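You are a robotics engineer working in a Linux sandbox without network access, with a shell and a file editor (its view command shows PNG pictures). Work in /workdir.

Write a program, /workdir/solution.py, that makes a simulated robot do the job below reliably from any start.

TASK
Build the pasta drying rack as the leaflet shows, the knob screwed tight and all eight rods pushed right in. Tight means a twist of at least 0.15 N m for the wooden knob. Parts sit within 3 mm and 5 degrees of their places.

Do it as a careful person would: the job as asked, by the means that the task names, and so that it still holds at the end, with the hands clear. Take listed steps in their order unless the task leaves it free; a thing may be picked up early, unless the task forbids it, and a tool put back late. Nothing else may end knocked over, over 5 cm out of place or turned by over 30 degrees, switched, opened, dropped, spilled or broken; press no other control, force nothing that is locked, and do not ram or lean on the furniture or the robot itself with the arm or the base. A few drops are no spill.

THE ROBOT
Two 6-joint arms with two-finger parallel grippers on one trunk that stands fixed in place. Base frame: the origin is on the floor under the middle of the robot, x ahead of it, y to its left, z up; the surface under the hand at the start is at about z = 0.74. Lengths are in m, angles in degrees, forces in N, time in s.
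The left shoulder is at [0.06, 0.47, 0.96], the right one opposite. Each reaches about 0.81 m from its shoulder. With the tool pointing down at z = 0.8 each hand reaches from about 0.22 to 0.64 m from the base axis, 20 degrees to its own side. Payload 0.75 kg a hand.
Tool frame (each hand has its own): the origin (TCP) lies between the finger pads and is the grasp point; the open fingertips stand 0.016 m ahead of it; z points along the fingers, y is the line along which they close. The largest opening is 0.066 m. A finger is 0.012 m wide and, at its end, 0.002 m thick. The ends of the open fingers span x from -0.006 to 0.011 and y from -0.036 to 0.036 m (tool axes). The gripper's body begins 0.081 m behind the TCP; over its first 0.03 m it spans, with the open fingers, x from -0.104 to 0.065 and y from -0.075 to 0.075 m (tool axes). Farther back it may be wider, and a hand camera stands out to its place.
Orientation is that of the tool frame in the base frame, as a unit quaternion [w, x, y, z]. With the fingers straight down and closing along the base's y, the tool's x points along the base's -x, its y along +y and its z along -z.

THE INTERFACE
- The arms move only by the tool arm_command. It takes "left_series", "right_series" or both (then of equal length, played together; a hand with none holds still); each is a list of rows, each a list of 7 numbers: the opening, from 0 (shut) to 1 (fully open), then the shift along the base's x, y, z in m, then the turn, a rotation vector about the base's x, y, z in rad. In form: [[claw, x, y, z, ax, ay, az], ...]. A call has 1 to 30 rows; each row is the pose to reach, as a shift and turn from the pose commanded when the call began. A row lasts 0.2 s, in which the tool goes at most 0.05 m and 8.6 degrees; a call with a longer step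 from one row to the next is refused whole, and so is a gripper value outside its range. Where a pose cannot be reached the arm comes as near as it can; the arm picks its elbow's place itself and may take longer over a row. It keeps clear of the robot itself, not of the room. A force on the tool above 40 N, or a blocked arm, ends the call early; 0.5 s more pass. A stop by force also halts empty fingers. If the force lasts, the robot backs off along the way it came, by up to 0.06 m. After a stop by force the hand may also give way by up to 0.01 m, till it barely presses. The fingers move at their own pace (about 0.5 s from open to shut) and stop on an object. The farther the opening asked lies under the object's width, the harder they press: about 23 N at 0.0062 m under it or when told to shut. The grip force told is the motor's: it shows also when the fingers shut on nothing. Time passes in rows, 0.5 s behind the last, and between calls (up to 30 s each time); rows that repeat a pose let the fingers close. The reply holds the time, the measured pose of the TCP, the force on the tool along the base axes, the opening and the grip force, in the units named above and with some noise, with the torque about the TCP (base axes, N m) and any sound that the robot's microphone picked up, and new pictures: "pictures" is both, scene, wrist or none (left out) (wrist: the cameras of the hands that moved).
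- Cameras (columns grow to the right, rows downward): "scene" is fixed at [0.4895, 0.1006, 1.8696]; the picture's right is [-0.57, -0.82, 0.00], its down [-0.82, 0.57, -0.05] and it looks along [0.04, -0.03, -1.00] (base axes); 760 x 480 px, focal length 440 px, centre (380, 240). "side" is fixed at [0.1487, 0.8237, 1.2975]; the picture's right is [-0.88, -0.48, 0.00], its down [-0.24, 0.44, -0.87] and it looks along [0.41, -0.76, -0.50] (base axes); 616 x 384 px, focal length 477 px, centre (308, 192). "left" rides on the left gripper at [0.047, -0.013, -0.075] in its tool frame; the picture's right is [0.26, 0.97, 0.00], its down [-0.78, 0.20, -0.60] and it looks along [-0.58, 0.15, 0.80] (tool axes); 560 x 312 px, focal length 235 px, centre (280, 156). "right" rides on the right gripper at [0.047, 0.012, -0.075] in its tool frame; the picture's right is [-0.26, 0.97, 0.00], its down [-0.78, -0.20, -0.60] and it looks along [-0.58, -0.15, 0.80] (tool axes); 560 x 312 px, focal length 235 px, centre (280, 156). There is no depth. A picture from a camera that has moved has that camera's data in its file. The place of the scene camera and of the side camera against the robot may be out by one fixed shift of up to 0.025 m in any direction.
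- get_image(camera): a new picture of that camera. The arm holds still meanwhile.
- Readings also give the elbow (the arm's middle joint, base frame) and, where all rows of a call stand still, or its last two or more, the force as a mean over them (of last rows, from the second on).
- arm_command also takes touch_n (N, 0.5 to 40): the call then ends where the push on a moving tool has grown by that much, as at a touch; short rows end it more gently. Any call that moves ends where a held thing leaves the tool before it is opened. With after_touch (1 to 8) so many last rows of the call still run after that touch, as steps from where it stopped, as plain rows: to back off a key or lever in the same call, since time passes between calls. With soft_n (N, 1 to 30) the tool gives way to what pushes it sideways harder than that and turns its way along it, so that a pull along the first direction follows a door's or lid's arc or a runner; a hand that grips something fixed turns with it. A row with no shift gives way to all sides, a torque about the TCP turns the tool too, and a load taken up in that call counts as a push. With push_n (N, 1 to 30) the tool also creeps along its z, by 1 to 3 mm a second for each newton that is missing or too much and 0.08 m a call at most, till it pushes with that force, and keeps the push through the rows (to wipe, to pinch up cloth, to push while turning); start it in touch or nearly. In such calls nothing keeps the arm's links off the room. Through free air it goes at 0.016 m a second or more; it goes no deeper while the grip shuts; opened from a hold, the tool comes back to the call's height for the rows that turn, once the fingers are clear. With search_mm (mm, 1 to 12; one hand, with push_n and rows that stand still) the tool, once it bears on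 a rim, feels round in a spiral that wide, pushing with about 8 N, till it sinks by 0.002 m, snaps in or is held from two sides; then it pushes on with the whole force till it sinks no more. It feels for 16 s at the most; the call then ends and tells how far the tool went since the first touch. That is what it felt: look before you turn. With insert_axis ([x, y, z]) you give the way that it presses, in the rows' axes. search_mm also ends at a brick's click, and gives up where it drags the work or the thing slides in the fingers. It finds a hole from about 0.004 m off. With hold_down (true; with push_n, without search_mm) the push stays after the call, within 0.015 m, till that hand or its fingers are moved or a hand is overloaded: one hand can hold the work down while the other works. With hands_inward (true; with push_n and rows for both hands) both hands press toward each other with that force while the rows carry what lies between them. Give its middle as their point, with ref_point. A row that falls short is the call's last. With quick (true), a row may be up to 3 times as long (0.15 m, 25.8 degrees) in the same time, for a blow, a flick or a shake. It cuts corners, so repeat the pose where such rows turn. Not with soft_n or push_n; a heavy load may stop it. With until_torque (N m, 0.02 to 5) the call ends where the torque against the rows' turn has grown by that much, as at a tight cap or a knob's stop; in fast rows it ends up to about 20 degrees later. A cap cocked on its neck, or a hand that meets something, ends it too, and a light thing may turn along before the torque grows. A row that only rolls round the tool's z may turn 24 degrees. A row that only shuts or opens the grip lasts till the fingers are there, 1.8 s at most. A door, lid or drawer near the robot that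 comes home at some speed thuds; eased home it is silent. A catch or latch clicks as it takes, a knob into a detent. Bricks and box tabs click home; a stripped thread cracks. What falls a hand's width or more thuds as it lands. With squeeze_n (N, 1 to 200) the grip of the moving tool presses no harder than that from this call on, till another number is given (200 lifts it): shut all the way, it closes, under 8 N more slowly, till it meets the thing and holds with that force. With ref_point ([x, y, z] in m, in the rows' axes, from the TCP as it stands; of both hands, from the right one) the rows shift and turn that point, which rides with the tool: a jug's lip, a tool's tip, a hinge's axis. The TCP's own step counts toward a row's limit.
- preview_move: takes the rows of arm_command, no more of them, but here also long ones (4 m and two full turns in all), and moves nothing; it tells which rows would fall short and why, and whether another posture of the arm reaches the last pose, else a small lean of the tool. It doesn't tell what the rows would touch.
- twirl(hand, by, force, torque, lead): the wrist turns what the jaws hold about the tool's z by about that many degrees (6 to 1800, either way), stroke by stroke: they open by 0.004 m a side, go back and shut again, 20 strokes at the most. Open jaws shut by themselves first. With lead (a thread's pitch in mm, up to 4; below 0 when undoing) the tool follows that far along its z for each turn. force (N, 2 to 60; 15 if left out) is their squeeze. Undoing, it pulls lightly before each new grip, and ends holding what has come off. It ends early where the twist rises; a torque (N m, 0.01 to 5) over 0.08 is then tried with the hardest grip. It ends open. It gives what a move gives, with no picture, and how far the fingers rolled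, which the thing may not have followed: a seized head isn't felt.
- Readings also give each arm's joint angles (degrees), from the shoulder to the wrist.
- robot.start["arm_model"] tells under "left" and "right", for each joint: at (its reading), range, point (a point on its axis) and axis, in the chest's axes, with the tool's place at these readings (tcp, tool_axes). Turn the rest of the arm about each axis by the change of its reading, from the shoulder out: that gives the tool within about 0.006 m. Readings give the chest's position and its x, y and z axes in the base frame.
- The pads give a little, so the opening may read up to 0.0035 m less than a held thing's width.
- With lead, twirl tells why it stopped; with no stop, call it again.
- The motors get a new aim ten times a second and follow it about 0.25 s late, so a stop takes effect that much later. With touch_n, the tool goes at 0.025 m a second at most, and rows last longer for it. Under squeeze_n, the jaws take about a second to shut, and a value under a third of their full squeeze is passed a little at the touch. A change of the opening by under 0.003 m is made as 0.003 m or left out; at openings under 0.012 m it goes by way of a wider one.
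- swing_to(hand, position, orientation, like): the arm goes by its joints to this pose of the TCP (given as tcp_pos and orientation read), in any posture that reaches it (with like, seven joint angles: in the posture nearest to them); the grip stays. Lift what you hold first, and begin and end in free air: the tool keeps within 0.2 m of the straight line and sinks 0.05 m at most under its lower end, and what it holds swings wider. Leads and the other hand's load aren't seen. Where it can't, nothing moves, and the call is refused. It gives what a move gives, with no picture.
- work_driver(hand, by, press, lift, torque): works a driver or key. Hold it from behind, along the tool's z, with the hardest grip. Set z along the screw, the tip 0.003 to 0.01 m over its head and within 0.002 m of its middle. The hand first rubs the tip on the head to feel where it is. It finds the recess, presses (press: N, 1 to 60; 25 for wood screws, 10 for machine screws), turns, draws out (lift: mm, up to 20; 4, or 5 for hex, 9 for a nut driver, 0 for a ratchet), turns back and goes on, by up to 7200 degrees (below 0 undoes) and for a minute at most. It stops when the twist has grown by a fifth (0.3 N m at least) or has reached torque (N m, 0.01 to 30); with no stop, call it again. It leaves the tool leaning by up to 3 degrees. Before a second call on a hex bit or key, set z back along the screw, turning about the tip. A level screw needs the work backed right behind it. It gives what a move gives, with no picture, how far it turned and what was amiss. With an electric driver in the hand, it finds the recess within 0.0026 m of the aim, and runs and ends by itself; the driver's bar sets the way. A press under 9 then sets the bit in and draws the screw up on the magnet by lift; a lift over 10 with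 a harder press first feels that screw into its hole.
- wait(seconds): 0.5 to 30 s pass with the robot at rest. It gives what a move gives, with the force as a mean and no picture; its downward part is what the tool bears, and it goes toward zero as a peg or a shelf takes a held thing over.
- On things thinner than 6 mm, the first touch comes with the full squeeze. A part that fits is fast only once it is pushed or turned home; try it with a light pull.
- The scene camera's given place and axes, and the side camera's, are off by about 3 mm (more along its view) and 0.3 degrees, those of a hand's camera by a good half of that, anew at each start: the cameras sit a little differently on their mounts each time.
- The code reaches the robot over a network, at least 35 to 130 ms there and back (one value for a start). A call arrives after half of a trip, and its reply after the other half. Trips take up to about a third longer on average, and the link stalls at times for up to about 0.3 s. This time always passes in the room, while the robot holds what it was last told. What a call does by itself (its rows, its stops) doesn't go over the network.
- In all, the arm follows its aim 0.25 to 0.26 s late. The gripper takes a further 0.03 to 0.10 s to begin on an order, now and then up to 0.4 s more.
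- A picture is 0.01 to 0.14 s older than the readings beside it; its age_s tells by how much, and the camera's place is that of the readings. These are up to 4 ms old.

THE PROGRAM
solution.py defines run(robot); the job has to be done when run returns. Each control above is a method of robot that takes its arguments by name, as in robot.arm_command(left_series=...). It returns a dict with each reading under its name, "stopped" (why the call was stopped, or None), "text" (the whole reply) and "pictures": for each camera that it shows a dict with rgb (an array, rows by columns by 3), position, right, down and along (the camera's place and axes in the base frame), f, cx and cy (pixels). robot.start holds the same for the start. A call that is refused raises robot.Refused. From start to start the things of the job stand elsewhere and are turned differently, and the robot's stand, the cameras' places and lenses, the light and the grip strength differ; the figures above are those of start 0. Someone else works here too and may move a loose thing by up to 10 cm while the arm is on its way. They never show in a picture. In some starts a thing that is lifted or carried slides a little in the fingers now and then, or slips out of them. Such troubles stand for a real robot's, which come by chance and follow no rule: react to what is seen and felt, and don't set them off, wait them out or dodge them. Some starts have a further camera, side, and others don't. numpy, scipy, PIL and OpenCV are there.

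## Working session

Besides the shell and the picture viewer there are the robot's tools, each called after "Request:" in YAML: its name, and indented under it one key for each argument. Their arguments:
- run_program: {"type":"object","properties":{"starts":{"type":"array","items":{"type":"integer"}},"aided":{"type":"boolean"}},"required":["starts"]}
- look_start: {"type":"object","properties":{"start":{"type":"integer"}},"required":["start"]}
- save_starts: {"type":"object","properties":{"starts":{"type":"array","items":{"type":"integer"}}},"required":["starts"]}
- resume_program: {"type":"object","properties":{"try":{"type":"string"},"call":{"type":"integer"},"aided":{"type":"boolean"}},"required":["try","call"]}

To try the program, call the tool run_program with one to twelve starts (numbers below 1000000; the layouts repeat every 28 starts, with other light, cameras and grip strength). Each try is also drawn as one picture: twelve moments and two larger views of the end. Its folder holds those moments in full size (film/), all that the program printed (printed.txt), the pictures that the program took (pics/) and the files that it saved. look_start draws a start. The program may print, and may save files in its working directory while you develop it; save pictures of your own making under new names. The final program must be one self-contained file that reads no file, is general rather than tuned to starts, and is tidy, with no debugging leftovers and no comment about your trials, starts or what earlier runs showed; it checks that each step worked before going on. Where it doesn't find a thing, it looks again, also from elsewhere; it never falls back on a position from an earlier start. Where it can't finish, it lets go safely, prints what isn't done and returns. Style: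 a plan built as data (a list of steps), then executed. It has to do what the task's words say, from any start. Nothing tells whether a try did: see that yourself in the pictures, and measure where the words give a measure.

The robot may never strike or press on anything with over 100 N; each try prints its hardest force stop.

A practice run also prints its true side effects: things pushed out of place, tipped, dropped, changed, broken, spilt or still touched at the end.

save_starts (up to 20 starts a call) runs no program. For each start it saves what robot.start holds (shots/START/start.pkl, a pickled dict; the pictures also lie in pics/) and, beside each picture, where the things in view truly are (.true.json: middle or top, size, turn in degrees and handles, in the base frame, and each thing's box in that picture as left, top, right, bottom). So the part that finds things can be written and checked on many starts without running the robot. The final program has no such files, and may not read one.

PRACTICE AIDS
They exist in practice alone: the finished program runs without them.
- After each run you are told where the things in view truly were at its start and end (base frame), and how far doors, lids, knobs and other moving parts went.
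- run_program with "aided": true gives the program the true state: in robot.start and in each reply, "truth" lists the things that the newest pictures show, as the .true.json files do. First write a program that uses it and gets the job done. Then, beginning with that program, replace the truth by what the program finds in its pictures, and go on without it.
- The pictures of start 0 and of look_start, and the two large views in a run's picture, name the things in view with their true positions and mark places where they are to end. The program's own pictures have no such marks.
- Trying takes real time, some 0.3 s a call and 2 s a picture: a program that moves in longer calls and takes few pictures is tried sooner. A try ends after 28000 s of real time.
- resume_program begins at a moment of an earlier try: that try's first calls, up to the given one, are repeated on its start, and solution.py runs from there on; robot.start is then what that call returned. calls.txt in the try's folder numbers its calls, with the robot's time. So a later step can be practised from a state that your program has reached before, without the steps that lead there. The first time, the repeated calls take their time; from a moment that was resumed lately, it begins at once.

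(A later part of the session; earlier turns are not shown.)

Request:
run_program:
  starts: [260,261,262,263,264,265,266,267,268,269,270,271]
  aided: true

```text
start 260: the program ran to its end; ended at 1300 s after 650 calls; force stops 0; side effects: none; picture: runs/038_start260/film.png
truly, at the start (base frame, m): marble foot middle [0.531, 0.158, 0.752], turned -106.0 degrees; square post middle [0.666, 0.385, 0.886], turned -95.0 degrees; pale hub middle [0.577, -0.175, 0.753], turned -24.0 degrees; green spacer middle [0.615, -0.323, 0.751], turned -69.0 degrees; dark hub middle [0.662, 0.516, 0.753], turned 111.0 degrees; rod middle [0.485, 0.441, 0.76], turned -87.0 degrees; rod middle [0.487, 0.401, 0.76], turned -87.0 degrees; rod middle [0.489, 0.361, 0.76], turned -87.0 degrees; rod middle [0.491, 0.321, 0.76], turned -87.0 degrees; rod middle [0.377, -0.118, 0.76], turned -78.0 degrees; rod middle [0.386, -0.157, 0.76], turned -78.0 degrees; rod middle [0.394, -0.196, 0.76], turned -78.0 degrees; rod middle [0.402, -0.236, 0.76], turned -78.0 degrees; wooden knob middle [0.672, -0.299, 0.755], turned 126.0 degrees; rod rest middle [0.39, -0.177, 0.749], turned -78.0 degrees; rod rest middle [0.488, 0.381, 0.749], turned -87.0 degrees
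truly, at the end (base frame, m): marble foot middle [0.448, 0.192, 0.752], turned -105.0 degrees; square post middle [0.448, 0.192, 0.88], turned -105.0 degrees; pale hub middle [0.449, 0.192, 0.942], turned -105.0 degrees; green spacer middle [0.449, 0.192, 0.966], turned -105.0 degrees; dark hub middle [0.449, 0.192, 0.99], turned 30.0 degrees; rod middle [0.485, 0.444, 0.76], turned -88.0 degrees; rod middle [0.354, 0.219, 0.938], turned -106.0 degrees; rod middle [0.489, 0.363, 0.76], turned -88.0 degrees; rod middle [0.478, 0.286, 0.939], turned 163.0 degrees; rod middle [0.377, -0.118, 0.76], turned -78.0 degrees; rod middle [0.386, -0.157, 0.76], turned -78.0 degrees; rod middle [0.422, 0.098, 0.939], turned -19.0 degrees; rod middle [0.402, -0.235, 0.76], turned -78.0 degrees; wooden knob middle [0.448, 0.192, 1.018], turned 137.0 degrees; rod rest middle [0.488, 0.384, 0.749], turned -88.0 degrees
Stopped: the rod 5 is out of reach. Not done: push rod 4 into the pale hub; push rod 1 into the dark hub; push rod 2 into the dark hub; push rod 3 into the dark hub; push rod 4 into the dark hub; check rod 1 of the pale hub; check rod 1 of the dark hub; check rod 3 of the pale hub; check rod 3 of the dark hub; check rod 2 of the pale hub; check rod 2 of the dark hub; check rod 4 of the pale hub; check rod 4 of the dark hub.

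start 261: the program ran to its end; ended at 1294 s after 707 calls; force stops 0; side effects: none; picture: runs/038_start261/film.png
truly, at the start (base frame, m): marble foot middle [0.454, -0.051, 0.752], turned 102.0 degrees; square post middle [0.563, 0.15, 0.886], turned -54.0 degrees; pale hub middle [0.646, -0.093, 0.753], turned 31.0 degrees; green spacer middle [0.679, -0.224, 0.751], turned -105.0 degrees; dark hub middle [0.675, 0.154, 0.753], turned -96.0 degrees; rod middle [0.442, 0.395, 0.76], turned -93.0 degrees; rod middle [0.44, 0.356, 0.76], turned -93.0 degrees; rod middle [0.438, 0.316, 0.76], turned -93.0 degrees; rod middle [0.435, 0.276, 0.76], turned -93.0 degrees; rod middle [0.418, -0.202, 0.76], turned -69.0 degrees; rod middle [0.432, -0.239, 0.76], turned -69.0 degrees; rod middle [0.447, -0.277, 0.76], turned -69.0 degrees; rod middle [0.461, -0.314, 0.76], turned -69.0 degrees; wooden knob middle [0.646, -0.428, 0.755], turned -55.0 degrees; post holder middle [0.563, 0.15, 0.755], turned -54.0 degrees; rod rest middle [0.439, -0.258, 0.749], turned -69.0 degrees
truly, at the end (base frame, m): marble foot middle [0.324, 0.068, 0.752], turned 91.0 degrees; square post middle [0.324, 0.069, 0.88], turned -89.0 degrees; pale hub middle [0.324, 0.068, 0.942], turned 91.0 degrees; green spacer middle [0.324, 0.068, 0.966], turned 1.0 degrees; dark hub middle [0.324, 0.069, 0.99], turned -134.0 degrees; rod middle [0.255, -0.002, 0.988], turned -45.0 degrees; rod middle [0.392, 0.14, 0.986], turned 136.0 degrees; rod middle [0.422, 0.069, 0.938], turned 91.0 degrees; rod middle [0.32, 0.167, 0.938], turned -179.0 degrees; rod middle [0.326, -0.03, 0.938], turned 1.0 degrees; rod middle [0.226, 0.064, 0.938], turned -86.0 degrees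; rod middle [0.445, -0.272, 0.76], turned -68.0 degrees; rod middle [0.46, -0.309, 0.76], turned -68.0 degrees; wooden knob middle [0.324, 0.069, 1.018], turned -61.0 degrees; rod rest middle [0.439, 0.331, 0.749], turned -94.0 degrees
Stopped: the rod 5 is out of reach. Not done: push rod 3 into the dark hub; push rod 4 into the dark hub; check rod 1 of the pale hub; check rod 1 of the dark hub; check rod 3 of the pale hub; check rod 3 of the dark hub; check rod 2 of the pale hub; check rod 2 of the dark hub; check rod 4 of the pale hub; check rod 4 of the dark hub.

start 262: the program ran to its end; ended at 1330 s after 692 calls; force stops 0; side effects: none; picture: runs/038_start262/film.png
truly, at the start (base frame, m): marble foot middle [0.506, 0.003, 0.752], turned 2.0 degrees; square post middle [0.716, 0.159, 0.886], turned -76.0 degrees; pale hub middle [0.534, -0.144, 0.753], turned 9.0 degrees; green spacer middle [0.626, -0.103, 0.751], turned -174.0 degrees; dark hub middle [0.579, 0.18, 0.753], turned 166.0 degrees; rod middle [0.407, 0.342, 0.76], turned -92.0 degrees; rod middle [0.406, 0.302, 0.76], turned -92.0 degrees; rod middle [0.405, 0.262, 0.76], turned -92.0 degrees; rod middle [0.404, 0.222, 0.76], turned -92.0 degrees; rod middle [0.488, -0.271, 0.76], turned -94.0 degrees; rod middle [0.485, -0.31, 0.76], turned -94.0 degrees; rod middle [0.481, -0.35, 0.76], turned -94.0 degrees; rod middle [0.478, -0.39, 0.76], turned -94.0 degrees; wooden knob middle [0.63, -0.369, 0.755], turned -165.0 degrees; rod rest middle [0.483, -0.33, 0.749], turned -94.0 degrees; rod rest middle [0.406, 0.282, 0.749], turned -92.0 degrees
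truly, at the end (base frame, m): marble foot middle [0.3, -0.06, 0.752], turned -16.0 degrees; square post middle [0.301, -0.061, 0.88], turned 164.0 degrees; pale hub middle [0.301, -0.061, 0.942], turned -16.0 degrees; green spacer middle [0.301, -0.061, 0.966], turned 164.0 degrees; dark hub middle [0.301, -0.061, 0.99], turned 118.0 degrees; rod middle [0.408, 0.337, 0.76], turned -92.0 degrees; rod middle [0.254, 0.025, 0.988], turned -152.0 degrees; rod middle [0.206, -0.036, 0.938], turned -105.0 degrees; rod middle [0.331, 0.033, 0.938], turned -18.0 degrees; rod middle [0.487, -0.268, 0.76], turned -94.0 degrees; rod middle [0.484, -0.308, 0.76], turned -94.0 degrees; rod middle [0.272, -0.155, 0.938], turned -16.0 degrees; rod middle [0.396, -0.087, 0.939], turned 74.0 degrees; wooden knob middle [0.301, -0.061, 1.018], turned -62.0 degrees; rod rest middle [0.406, 0.278, 0.749], turned -92.0 degrees; rod rest middle [0.483, -0.329, 0.749], turned -94.0 degrees
Stopped: the rod 5 is out of reach. Not done: push rod 2 into the dark hub; push rod 3 into the dark hub; push rod 4 into the dark hub; check rod 1 of the pale hub; check rod 1 of the dark hub; check rod 3 of the pale hub; check rod 3 of the dark hub; check rod 2 of the pale hub; check rod 2 of the dark hub; check rod 4 of the pale hub; check rod 4 of the dark hub.

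start 263: the program ran to its end; ended at 1902 s after 976 calls; force stops 0; side effects: none; picture: runs/038_start263/film.png
truly, at the start (base frame, m): marble foot middle [0.579, 0.044, 0.752], turned 50.0 degrees; square post middle [0.722, 0.268, 0.886], turned -78.0 degrees; pale hub middle [0.628, -0.155, 0.753], turned 22.0 degrees; green spacer middle [0.617, -0.242, 0.751], turned -130.0 degrees; dark hub middle [0.712, 0.371, 0.753], turned 5.0 degrees; rod middle [0.511, 0.337, 0.76], turned -117.0 degrees; rod middle [0.493, 0.301, 0.76], turned -117.0 degrees; rod middle [0.475, 0.266, 0.76], turned -117.0 degrees; rod middle [0.457, 0.23, 0.76], turned -117.0 degrees; rod middle [0.42, -0.22, 0.76], turned -94.0 degrees; rod middle [0.417, -0.26, 0.76], turned -94.0 degrees; rod middle [0.415, -0.3, 0.76], turned -94.0 degrees; rod middle [0.412, -0.34, 0.76], turned -94.0 degrees; wooden knob middle [0.503, -0.442, 0.755], turned 60.0 degrees; rod rest middle [0.416, -0.28, 0.749], turned -94.0 degrees; rod rest middle [0.484, 0.283, 0.749], turned -117.0 degrees
truly, at the end (base frame, m): marble foot middle [0.339, 0.091, 0.752], turned 43.0 degrees; square post middle [0.339, 0.091, 0.88], turned 133.0 degrees; pale hub middle [0.339, 0.091, 0.942], turned 42.0 degrees; green spacer middle [0.339, 0.091, 0.966], turned -47.0 degrees; dark hub middle [0.339, 0.09, 0.99], turned -92.0 degrees; rod middle [0.241, 0.092, 0.986], turned -92.0 degrees; rod middle [0.342, 0.189, 0.986], turned 178.0 degrees; rod middle [0.412, 0.157, 0.938], turned 133.0 degrees; rod middle [0.273, 0.164, 0.938], turned -131.0 degrees; rod middle [0.407, 0.019, 0.938], turned -138.0 degrees; rod middle [0.266, 0.026, 0.938], turned 132.0 degrees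; rod middle [0.337, -0.008, 0.986], turned 178.0 degrees; rod middle [0.437, 0.085, 0.987], turned -100.0 degrees; wooden knob middle [0.339, 0.091, 1.018], turned 6.0 degrees; rod rest middle [0.416, -0.281, 0.749], turned -93.0 degrees
The rack is built.

start 264: the program ran to its end; ended at 1780 s after 945 calls; force stops 0; side effects: none; picture: runs/038_start264/film.png
truly, at the start (base frame, m): marble foot middle [0.476, 0.054, 0.752], turned 140.0 degrees; square post middle [0.721, 0.18, 0.886], turned -83.0 degrees; pale hub middle [0.653, -0.355, 0.753], turned 96.0 degrees; green spacer middle [0.535, -0.164, 0.751], turned -163.0 degrees; dark hub middle [0.749, 0.392, 0.753], turned 27.0 degrees; rod middle [0.587, 0.331, 0.76], turned -103.0 degrees; rod middle [0.578, 0.292, 0.76], turned -103.0 degrees; rod middle [0.569, 0.253, 0.76], turned -103.0 degrees; rod middle [0.56, 0.214, 0.76], turned -103.0 degrees; rod middle [0.487, -0.268, 0.76], turned -79.0 degrees; rod middle [0.495, -0.308, 0.76], turned -79.0 degrees; rod middle [0.502, -0.347, 0.76], turned -79.0 degrees; rod middle [0.509, -0.386, 0.76], turned -79.0 degrees; wooden knob middle [0.731, -0.382, 0.755], turned 42.0 degrees; rod rest middle [0.498, -0.327, 0.749], turned -79.0 degrees; rod rest middle [0.573, 0.272, 0.749], turned -103.0 degrees
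truly, at the end (base frame, m): marble foot middle [0.346, 0.092, 0.752], turned 140.0 degrees; square post middle [0.345, 0.092, 0.88], turned 140.0 degrees; pale hub middle [0.345, 0.091, 0.942], turned 140.0 degrees; green spacer middle [0.345, 0.092, 0.966], turned 140.0 degrees; dark hub middle [0.345, 0.091, 0.99], turned -85.0 degrees; rod middle [0.443, 0.1, 0.986], turned 96.0 degrees; rod middle [0.337, 0.19, 0.986], turned -175.0 degrees; rod middle [0.272, 0.157, 0.938], turned -139.0 degrees; rod middle [0.411, 0.165, 0.938], turned 139.0 degrees; rod middle [0.282, 0.016, 0.938], turned -33.0 degrees; rod middle [0.421, 0.029, 0.938], turned 49.0 degrees; rod middle [0.355, -0.007, 0.986], turned 5.0 degrees; rod middle [0.248, 0.084, 0.986], turned -85.0 degrees; wooden knob middle [0.345, 0.092, 1.018], turned 102.0 degrees; rod rest middle [0.498, -0.325, 0.749], turned -79.0 degrees
The rack is built.

start 265: the program ran to its end; ended at 1761 s after 903 calls; force stops 0; side effects: none; picture: runs/038_start265/film.png
truly, at the start (base frame, m): marble foot middle [0.529, 0.174, 0.752], turned 12.0 degrees; square post middle [0.661, 0.485, 0.886], turned -119.0 degrees; pale hub middle [0.619, -0.017, 0.753], turned 86.0 degrees; green spacer middle [0.422, -0.217, 0.751], turned 12.0 degrees; dark hub middle [0.501, 0.578, 0.753], turned 45.0 degrees; rod middle [0.417, 0.443, 0.76], turned -73.0 degrees; rod middle [0.429, 0.405, 0.76], turned -73.0 degrees; rod middle [0.441, 0.367, 0.76], turned -73.0 degrees; rod middle [0.453, 0.329, 0.76], turned -73.0 degrees; rod middle [0.429, 0.009, 0.76], turned -63.0 degrees; rod middle [0.447, -0.027, 0.76], turned -63.0 degrees; rod middle [0.466, -0.063, 0.76], turned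 -63.0 degrees; rod middle [0.484, -0.098, 0.76], turned -63.0 degrees; wooden knob middle [0.737, -0.189, 0.755], turned -109.0 degrees; rod rest middle [0.435, 0.386, 0.749], turned -73.0 degrees; rod rest middle [0.457, -0.045, 0.749], turned -63.0 degrees
truly, at the end (base frame, m): marble foot middle [0.325, 0.11, 0.752], turned 17.0 degrees; square post middle [0.325, 0.111, 0.88], turned -73.0 degrees; pale hub middle [0.325, 0.11, 0.942], turned -164.0 degrees; green spacer middle [0.325, 0.11, 0.966], turned 16.0 degrees; dark hub middle [0.325, 0.11, 0.99], turned -29.0 degrees; rod middle [0.411, 0.064, 0.986], turned 62.0 degrees; rod middle [0.238, 0.157, 0.987], turned -119.0 degrees; rod middle [0.373, 0.196, 0.986], turned 151.0 degrees; rod middle [0.42, 0.136, 0.938], turned -74.0 degrees; rod middle [0.298, 0.205, 0.938], turned 108.0 degrees; rod middle [0.355, 0.017, 0.938], turned 17.0 degrees; rod middle [0.23, 0.085, 0.938], turned -74.0 degrees; rod middle [0.276, 0.025, 0.986], turned -29.0 degrees; wooden knob middle [0.325, 0.111, 1.018], turned 96.0 degrees; rod rest middle [0.435, 0.385, 0.749], turned -73.0 degrees
The rack is built.

start 266: the program ran to its end; ended at 1752 s after 909 calls; force stops 0; side effects: none; picture: runs/038_start266/film.png
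truly, at the start (base frame, m): marble foot middle [0.485, 0.013, 0.752], turned 47.0 degrees; square post middle [0.653, 0.185, 0.886], turned -82.0 degrees; pale hub middle [0.578, -0.17, 0.753], turned -136.0 degrees; green spacer middle [0.767, -0.397, 0.751], turned -157.0 degrees; dark hub middle [0.634, 0.378, 0.753], turned 22.0 degrees; rod middle [0.393, 0.356, 0.76], turned -58.0 degrees; rod middle [0.414, 0.323, 0.76], turned -58.0 degrees; rod middle [0.436, 0.289, 0.76], turned -58.0 degrees; rod middle [0.457, 0.255, 0.76], turned -58.0 degrees; rod middle [0.379, -0.161, 0.76], turned -76.0 degrees; rod middle [0.388, -0.199, 0.76], turned -76.0 degrees; rod middle [0.398, -0.238, 0.76], turned -76.0 degrees; rod middle [0.408, -0.277, 0.76], turned -76.0 degrees; wooden knob middle [0.618, -0.272, 0.755], turned -94.0 degrees; rod rest middle [0.393, -0.219, 0.749], turned -76.0 degrees; rod rest middle [0.425, 0.306, 0.749], turned -58.0 degrees
truly, at the end (base frame, m): marble foot middle [0.341, 0.093, 0.752], turned 48.0 degrees; square post middle [0.34, 0.093, 0.88], turned 138.0 degrees; pale hub middle [0.34, 0.093, 0.942], turned -42.0 degrees; green spacer middle [0.341, 0.094, 0.966], turned -132.0 degrees; dark hub middle [0.34, 0.093, 0.99], turned 93.0 degrees; rod middle [0.343, -0.005, 0.986], turned -5.0 degrees; rod middle [0.337, 0.192, 0.986], turned -177.0 degrees; rod middle [0.268, 0.16, 0.938], turned 48.0 degrees; rod middle [0.408, 0.165, 0.938], turned 138.0 degrees; rod middle [0.439, 0.097, 0.986], turned -94.0 degrees; rod middle [0.242, 0.09, 0.986], turned -87.0 degrees; rod middle [0.275, 0.019, 0.939], turned -35.0 degrees; rod middle [0.414, 0.028, 0.938], turned 48.0 degrees; wooden knob middle [0.34, 0.093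, 1.018], turned 8.0 degrees; rod rest middle [0.427, 0.302, 0.749], turned -58.0 degrees
The rack is built.

start 267: the program ran to its end; ended at 1639 s after 837 calls; force stops 0; side effects: none; picture: runs/038_start267/film.png
truly, at the start (base frame, m): marble foot middle [0.613, -0.103, 0.752], turned 25.0 degrees; square post middle [0.693, 0.265, 0.886], turned -88.0 degrees; pale hub middle [0.48, -0.481, 0.753], turned 90.0 degrees; green spacer middle [0.404, -0.055, 0.751], turned -132.0 degrees; dark hub middle [0.561, 0.084, 0.753], turned 70.0 degrees; rod middle [0.396, 0.355, 0.76], turned -98.0 degrees; rod middle [0.391, 0.315, 0.76], turned -98.0 degrees; rod middle [0.385, 0.276, 0.76], turned -98.0 degrees; rod middle [0.379, 0.236, 0.76], turned -98.0 degrees; rod middle [0.427, -0.26, 0.76], turned -98.0 degrees; rod middle [0.422, -0.299, 0.76], turned -98.0 degrees; rod middle [0.416, -0.339, 0.76], turned -98.0 degrees; rod middle [0.411, -0.379, 0.76], turned -98.0 degrees; wooden knob middle [0.566, -0.472, 0.755], turned 167.0 degrees; rod rest middle [0.419, -0.319, 0.749], turned -98.0 degrees; rod rest middle [0.388, 0.295, 0.749], turned -98.0 degrees
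truly, at the end (base frame, m): marble foot middle [0.32, -0.077, 0.752], turned 10.0 degrees; square post middle [0.32, -0.077, 0.88], turned -170.0 degrees; pale hub middle [0.32, -0.077, 0.942], turned 99.0 degrees; green spacer middle [0.319, -0.077, 0.966], turned -81.0 degrees; dark hub middle [0.32, -0.077, 0.99], turned 54.0 degrees; rod middle [0.24, -0.021, 0.986], turned -126.0 degrees; rod middle [0.378, 0.003, 0.986], turned 145.0 degrees; rod middle [0.417, -0.061, 0.938], turned -87.0 degrees; rod middle [0.306, 0.021, 0.938], turned -171.0 degrees; rod middle [0.334, -0.175, 0.938], turned -171.0 degrees; rod middle [0.223, -0.093, 0.938], turned 99.0 degrees; rod middle [0.262, -0.157, 0.986], turned -36.0 degrees; rod middle [0.4, -0.135, 0.986], turned 51.0 degrees; wooden knob middle [0.32, -0.077, 1.018], turned -87.0 degrees; rod rest middle [0.419, -0.314, 0.749], turned -98.0 degrees; rod rest middle [0.388, 0.297, 0.749], turned -98.0 degrees
The rack is built.

start 268: the program ran to its end; ended at 1632 s after 865 calls; force stops 0; side effects: none; picture: runs/038_start268/film.png
truly, at the start (base frame, m): marble foot middle [0.449, 0.121, 0.752], turned -176.0 degrees; square post middle [0.669, 0.37, 0.886], turned -112.0 degrees; pale hub middle [0.521, -0.156, 0.753], turned -179.0 degrees; green spacer middle [0.572, -0.075, 0.751], turned 160.0 degrees; dark hub middle [0.61, 0.215, 0.753], turned 159.0 degrees; rod middle [0.408, 0.422, 0.76], turned -118.0 degrees; rod middle [0.389, 0.387, 0.76], turned -118.0 degrees; rod middle [0.371, 0.351, 0.76], turned -118.0 degrees; rod middle [0.352, 0.316, 0.76], turned -118.0 degrees; rod middle [0.358, -0.154, 0.76], turned -82.0 degrees; rod middle [0.364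, -0.193, 0.76], turned -82.0 degrees; rod middle [0.37, -0.233, 0.76], turned -82.0 degrees; rod middle [0.376, -0.272, 0.76], turned -82.0 degrees; wooden knob middle [0.716, -0.228, 0.755], turned 179.0 degrees; rod rest middle [0.367, -0.213, 0.749], turned -82.0 degrees; rod rest middle [0.38, 0.369, 0.749], turned -118.0 degrees
truly, at the end (base frame, m): marble foot middle [0.294, 0.066, 0.752], turned -178.0 degrees; square post middle [0.294, 0.066, 0.88], turned -178.0 degrees; pale hub middle [0.294, 0.065, 0.942], turned -178.0 degrees; green spacer middle [0.294, 0.066, 0.966], turned -178.0 degrees; dark hub middle [0.294, 0.065, 0.99], turned 137.0 degrees; rod middle [0.22, 0.131, 0.986], turned -132.0 degrees; rod middle [0.36, 0.138, 0.986], turned 138.0 degrees; rod middle [0.392, 0.068, 0.939], turned 92.0 degrees; rod middle [0.29, 0.164, 0.938], turned -171.0 degrees; rod middle [0.297, -0.033, 0.939], turned -178.0 degrees; rod middle [0.196, 0.063, 0.938], turned 92.0 degrees; rod middle [0.227, -0.006, 0.986], turned -42.0 degrees; rod middle [0.367, -0.001, 0.988], turned 47.0 degrees; wooden knob middle [0.294, 0.066, 1.018], turned -175.0 degrees; rod rest middle [0.378, 0.365, 0.749], turned -119.0 degrees
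The rack is built.

start 269: the program ran to its end; ended at 1800 s after 945 calls; force stops 0; side effects: none; picture: runs/038_start269/film.png
truly, at the start (base frame, m): marble foot middle [0.533, 0.077, 0.752], turned 148.0 degrees; square post middle [0.77, 0.233, 0.886], turned -63.0 degrees; pale hub middle [0.479, -0.084, 0.753], turned 88.0 degrees; green spacer middle [0.755, -0.407, 0.751], turned -179.0 degrees; dark hub middle [0.756, 0.415, 0.753], turned -125.0 degrees; rod middle [0.504, 0.405, 0.76], turned -89.0 degrees; rod middle [0.504, 0.365, 0.76], turned -89.0 degrees; rod middle [0.504, 0.325, 0.76], turned -89.0 degrees; rod middle [0.505, 0.285, 0.76], turned -89.0 degrees; rod middle [0.507, -0.219, 0.76], turned -126.0 degrees; rod middle [0.483, -0.251, 0.76], turned -126.0 degrees; rod middle [0.46, -0.283, 0.76], turned -126.0 degrees; rod middle [0.436, -0.315, 0.76], turned -126.0 degrees; wooden knob middle [0.689, -0.371, 0.755], turned -85.0 degrees; rod rest middle [0.504, 0.345, 0.749], turned -89.0 degrees; rod rest middle [0.471, -0.267, 0.749], turned -126.0 degrees
truly, at the end (base frame, m): marble foot middle [0.343, 0.09, 0.752], turned 146.0 degrees; square post middle [0.344, 0.09, 0.88], turned 146.0 degrees; pale hub middle [0.344, 0.09, 0.942], turned 145.0 degrees; green spacer middle [0.343, 0.091, 0.966], turned -124.0 degrees; dark hub middle [0.344, 0.09, 0.99], turned -169.0 degrees; rod middle [0.363, -0.006, 0.986], turned 11.0 degrees; rod middle [0.326, 0.187, 0.986], turned -169.0 degrees; rod middle [0.263, 0.148, 0.938], turned -132.0 degrees; rod middle [0.401, 0.171, 0.938], turned 146.0 degrees; rod middle [0.288, 0.009, 0.938], turned 54.0 degrees; rod middle [0.426, 0.036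, 0.939], turned -124.0 degrees; rod middle [0.441, 0.109, 0.987], turned -82.0 degrees; rod middle [0.248, 0.072, 0.987], turned 102.0 degrees; wooden knob middle [0.344, 0.09, 1.018], turned -75.0 degrees; rod rest middle [0.505, 0.34, 0.749], turned -90.0 degrees
The rack is built.

start 270: the program ran to its end; ended at 1541 s after 837 calls; force stops 0; side effects: none; picture: runs/038_start270/film.png
truly, at the start (base frame, m): marble foot middle [0.529, -0.018, 0.752], turned 21.0 degrees; square post middle [0.643, 0.297, 0.886], turned -89.0 degrees; pale hub middle [0.775, -0.367, 0.753], turned -133.0 degrees; green spacer middle [0.657, -0.326, 0.751], turned -4.0 degrees; dark hub middle [0.542, 0.16, 0.753], turned 46.0 degrees; rod middle [0.459, 0.394, 0.76], turned -101.0 degrees; rod middle [0.452, 0.355, 0.76], turned -101.0 degrees; rod middle [0.444, 0.315, 0.76], turned -101.0 degrees; rod middle [0.437, 0.276, 0.76], turned -101.0 degrees; rod middle [0.461, -0.212, 0.76], turned -98.0 degrees; rod middle [0.456, -0.251, 0.76], turned -98.0 degrees; rod middle [0.45, -0.291, 0.76], turned -98.0 degrees; rod middle [0.445, -0.33, 0.76], turned -98.0 degrees; wooden knob middle [0.438, -0.401, 0.755], turned -66.0 degrees; rod rest middle [0.453, -0.271, 0.749], turned -98.0 degrees; rod rest middle [0.448, 0.335, 0.749], turned -101.0 degrees
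truly, at the end (base frame, m): marble foot middle [0.326, 0.073, 0.752], turned 23.0 degrees; square post middle [0.326, 0.073, 0.88], turned -157.0 degrees; pale hub middle [0.326, 0.073, 0.942], turned -157.0 degrees; green spacer middle [0.327, 0.073, 0.966], turned 23.0 degrees; dark hub middle [0.326, 0.073, 0.99], turned -112.0 degrees; rod middle [0.29, -0.019, 0.986], turned -23.0 degrees; rod middle [0.364, 0.164, 0.986], turned 157.0 degrees; rod middle [0.417, 0.112, 0.938], turned 113.0 degrees; rod middle [0.286, 0.163, 0.938], turned -148.0 degrees; rod middle [0.366, -0.017, 0.938], turned -157.0 degrees; rod middle [0.235, 0.036, 0.938], turned 112.0 degrees; rod middle [0.45, -0.29, 0.76], turned -98.0 degrees; rod middle [0.445, -0.33, 0.76], turned -98.0 degrees; wooden knob middle [0.326, 0.073, 1.018], turned -144.0 degrees; rod rest middle [0.448, 0.335, 0.749], turned -101.0 degrees
Stopped: the rod 5 is out of reach. Not done: push rod 3 into the dark hub; push rod 4 into the dark hub; check rod 1 of the pale hub; check rod 1 of the dark hub; check rod 3 of the pale hub; check rod 3 of the dark hub; check rod 2 of the pale hub; check rod 2 of the dark hub; check rod 4 of the pale hub; check rod 4 of the dark hub.

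start 271: the program ran to its end; ended at 1484 s after 806 calls; force stops 0; side effects: none; picture: runs/038_start271/film.png
truly, at the start (base frame, m): marble foot middle [0.444, -0.04, 0.752], turned 20.0 degrees; square post middle [0.695, 0.266, 0.886], turned -56.0 degrees; pale hub middle [0.545, -0.466, 0.753], turned 135.0 degrees; green spacer middle [0.58, -0.104, 0.751], turned 108.0 degrees; dark hub middle [0.486, 0.482, 0.753], turned -96.0 degrees; rod middle [0.376, 0.358, 0.76], turned -95.0 degrees; rod middle [0.373, 0.318, 0.76], turned -95.0 degrees; rod middle [0.37, 0.278, 0.76], turned -95.0 degrees; rod middle [0.367, 0.238, 0.76], turned -95.0 degrees; rod middle [0.429, -0.234, 0.76], turned -103.0 degrees; rod middle [0.42, -0.273, 0.76], turned -103.0 degrees; rod middle [0.411, -0.312, 0.76], turned -103.0 degrees; rod middle [0.402, -0.351, 0.76], turned -103.0 degrees; wooden knob middle [0.65, -0.469, 0.755], turned 132.0 degrees; rod rest middle [0.416, -0.292, 0.749], turned -103.0 degrees; rod rest middle [0.372, 0.298, 0.749], turned -95.0 degrees
truly, at the end (base frame, m): marble foot middle [0.321, -0.079, 0.752], turned 19.0 degrees; square post middle [0.321, -0.079, 0.88], turned -71.0 degrees; pale hub middle [0.321, -0.079, 0.942], turned -71.0 degrees; green spacer middle [0.321, -0.079, 0.966], turned 109.0 degrees; dark hub middle [0.321, -0.079, 0.99], turned -27.0 degrees; rod middle [0.277, -0.167, 0.988], turned -30.0 degrees; rod middle [0.366, 0.008, 0.986], turned -27.0 degrees; rod middle [0.414, -0.048, 0.938], turned -71.0 degrees; rod middle [0.288, 0.013, 0.938], turned 19.0 degrees; rod middle [0.352, -0.172, 0.939], turned 19.0 degrees; rod middle [0.228, -0.112, 0.938], turned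 -63.0 degrees; rod middle [0.412, -0.312, 0.76], turned -103.0 degrees; rod middle [0.403, -0.351, 0.76], turned -103.0 degrees; wooden knob middle [0.321, -0.079, 1.018], turned -164.0 degrees; rod rest middle [0.372, 0.301, 0.749], turned -94.0 degrees; rod rest middle [0.416, -0.292, 0.749], turned -103.0 degrees
Stopped: the rod 6 is out of reach. Not done: push rod 3 into the dark hub; push rod 4 into the dark hub; check rod 1 of the pale hub; check rod 1 of the dark hub; check rod 3 of the pale hub; check rod 3 of the dark hub; check rod 2 of the pale hub; check rod 2 of the dark hub; check rod 4 of the pale hub; check rod 4 of the dark hub.
```

```bash
cd /workdir; for s in 260 261 262 270 271; do echo "== $s"; grep -E 'TROUBLE|STOP' runs/038_start$s/notes.txt | cut -c1-220 | head -20; done
```

```text
== 260
[422] STOP arm_command stopped in row 6 (left hand): the torque grew by the amount asked; the commanded pose is now the measured one
[621] TROUBLE the rod 5 is out of reach 
[630] TROUBLE the rod 6 is out of reach 
[635] TROUBLE the rod 6 is out of reach 
[640] TROUBLE the rod 5 is out of reach 
[645] TROUBLE the rod 5 is out of reach 
[650] TROUBLE the rod 5 is out of reach 
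== 261
[393] STOP arm_command stopped in row 5 (left hand): the torque grew by the amount asked; the commanded pose is now the measured one
[590] STOP arm_command stopped in row 6 (left hand): the held thing left the tool; the commanded pose is now the measured one
[591] TROUBLE the left arm was stopped in row 6 (left hand): the held thing left the tool; the commanded pose is now the measured one 
[678] TROUBLE the rod 6 is out of reach 
[687] TROUBLE the rod 5 is out of reach 
[692] TROUBLE the rod 5 is out of reach 
[697] TROUBLE the rod 6 is out of reach 
[702] TROUBLE the rod 6 is out of reach 
[707] TROUBLE the rod 5 is out of reach 
== 262
[55] TROUBLE the foot did not come along 
[424] STOP arm_command stopped in row 5 (right hand): the torque grew by the amount asked; the commanded pose is now the measured one
[663] TROUBLE the rod 6 is out of reach 
[672] TROUBLE the rod 5 is out of reach 
[677] TROUBLE the rod 5 is out of reach 
[682] TROUBLE the rod 6 is out of reach 
[687] TROUBLE the rod 5 is out of reach 
[692] TROUBLE the rod 5 is out of reach 
== 270
[407] STOP arm_command stopped in row 6 (left hand): the torque grew by the amount asked; the commanded pose is now the measured one
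[808] TROUBLE the rod 6 is out of reach 
[817] TROUBLE the rod 6 is out of reach 
[822] TROUBLE the rod 5 is out of reach 
[827] TROUBLE the rod 6 is out of reach 
[832] TROUBLE the rod 6 is out of reach 
[837] TROUBLE the rod 5 is out of reach 
== 271
[144] STOP arm_command stopped in row 6 (right hand): the held thing left the tool; the commanded pose is now the measured one
[145] TROUBLE the right arm was stopped in row 6 (right hand): the held thing left the tool; the commanded pose is now the measured one 
[440] STOP arm_command stopped in row 6 (right hand): the torque grew by the amount asked; the commanded pose is now the measured one
[778] TROUBLE the rod 6 is out of reach 
[786] TROUBLE the rod 5 is out of reach 
[791] TROUBLE the rod 5 is out of reach 
[796] TROUBLE the rod 6 is out of reach 
[801] TROUBLE the rod 6 is out of reach 
[806] TROUBLE the rod 6 is out of reach 
```

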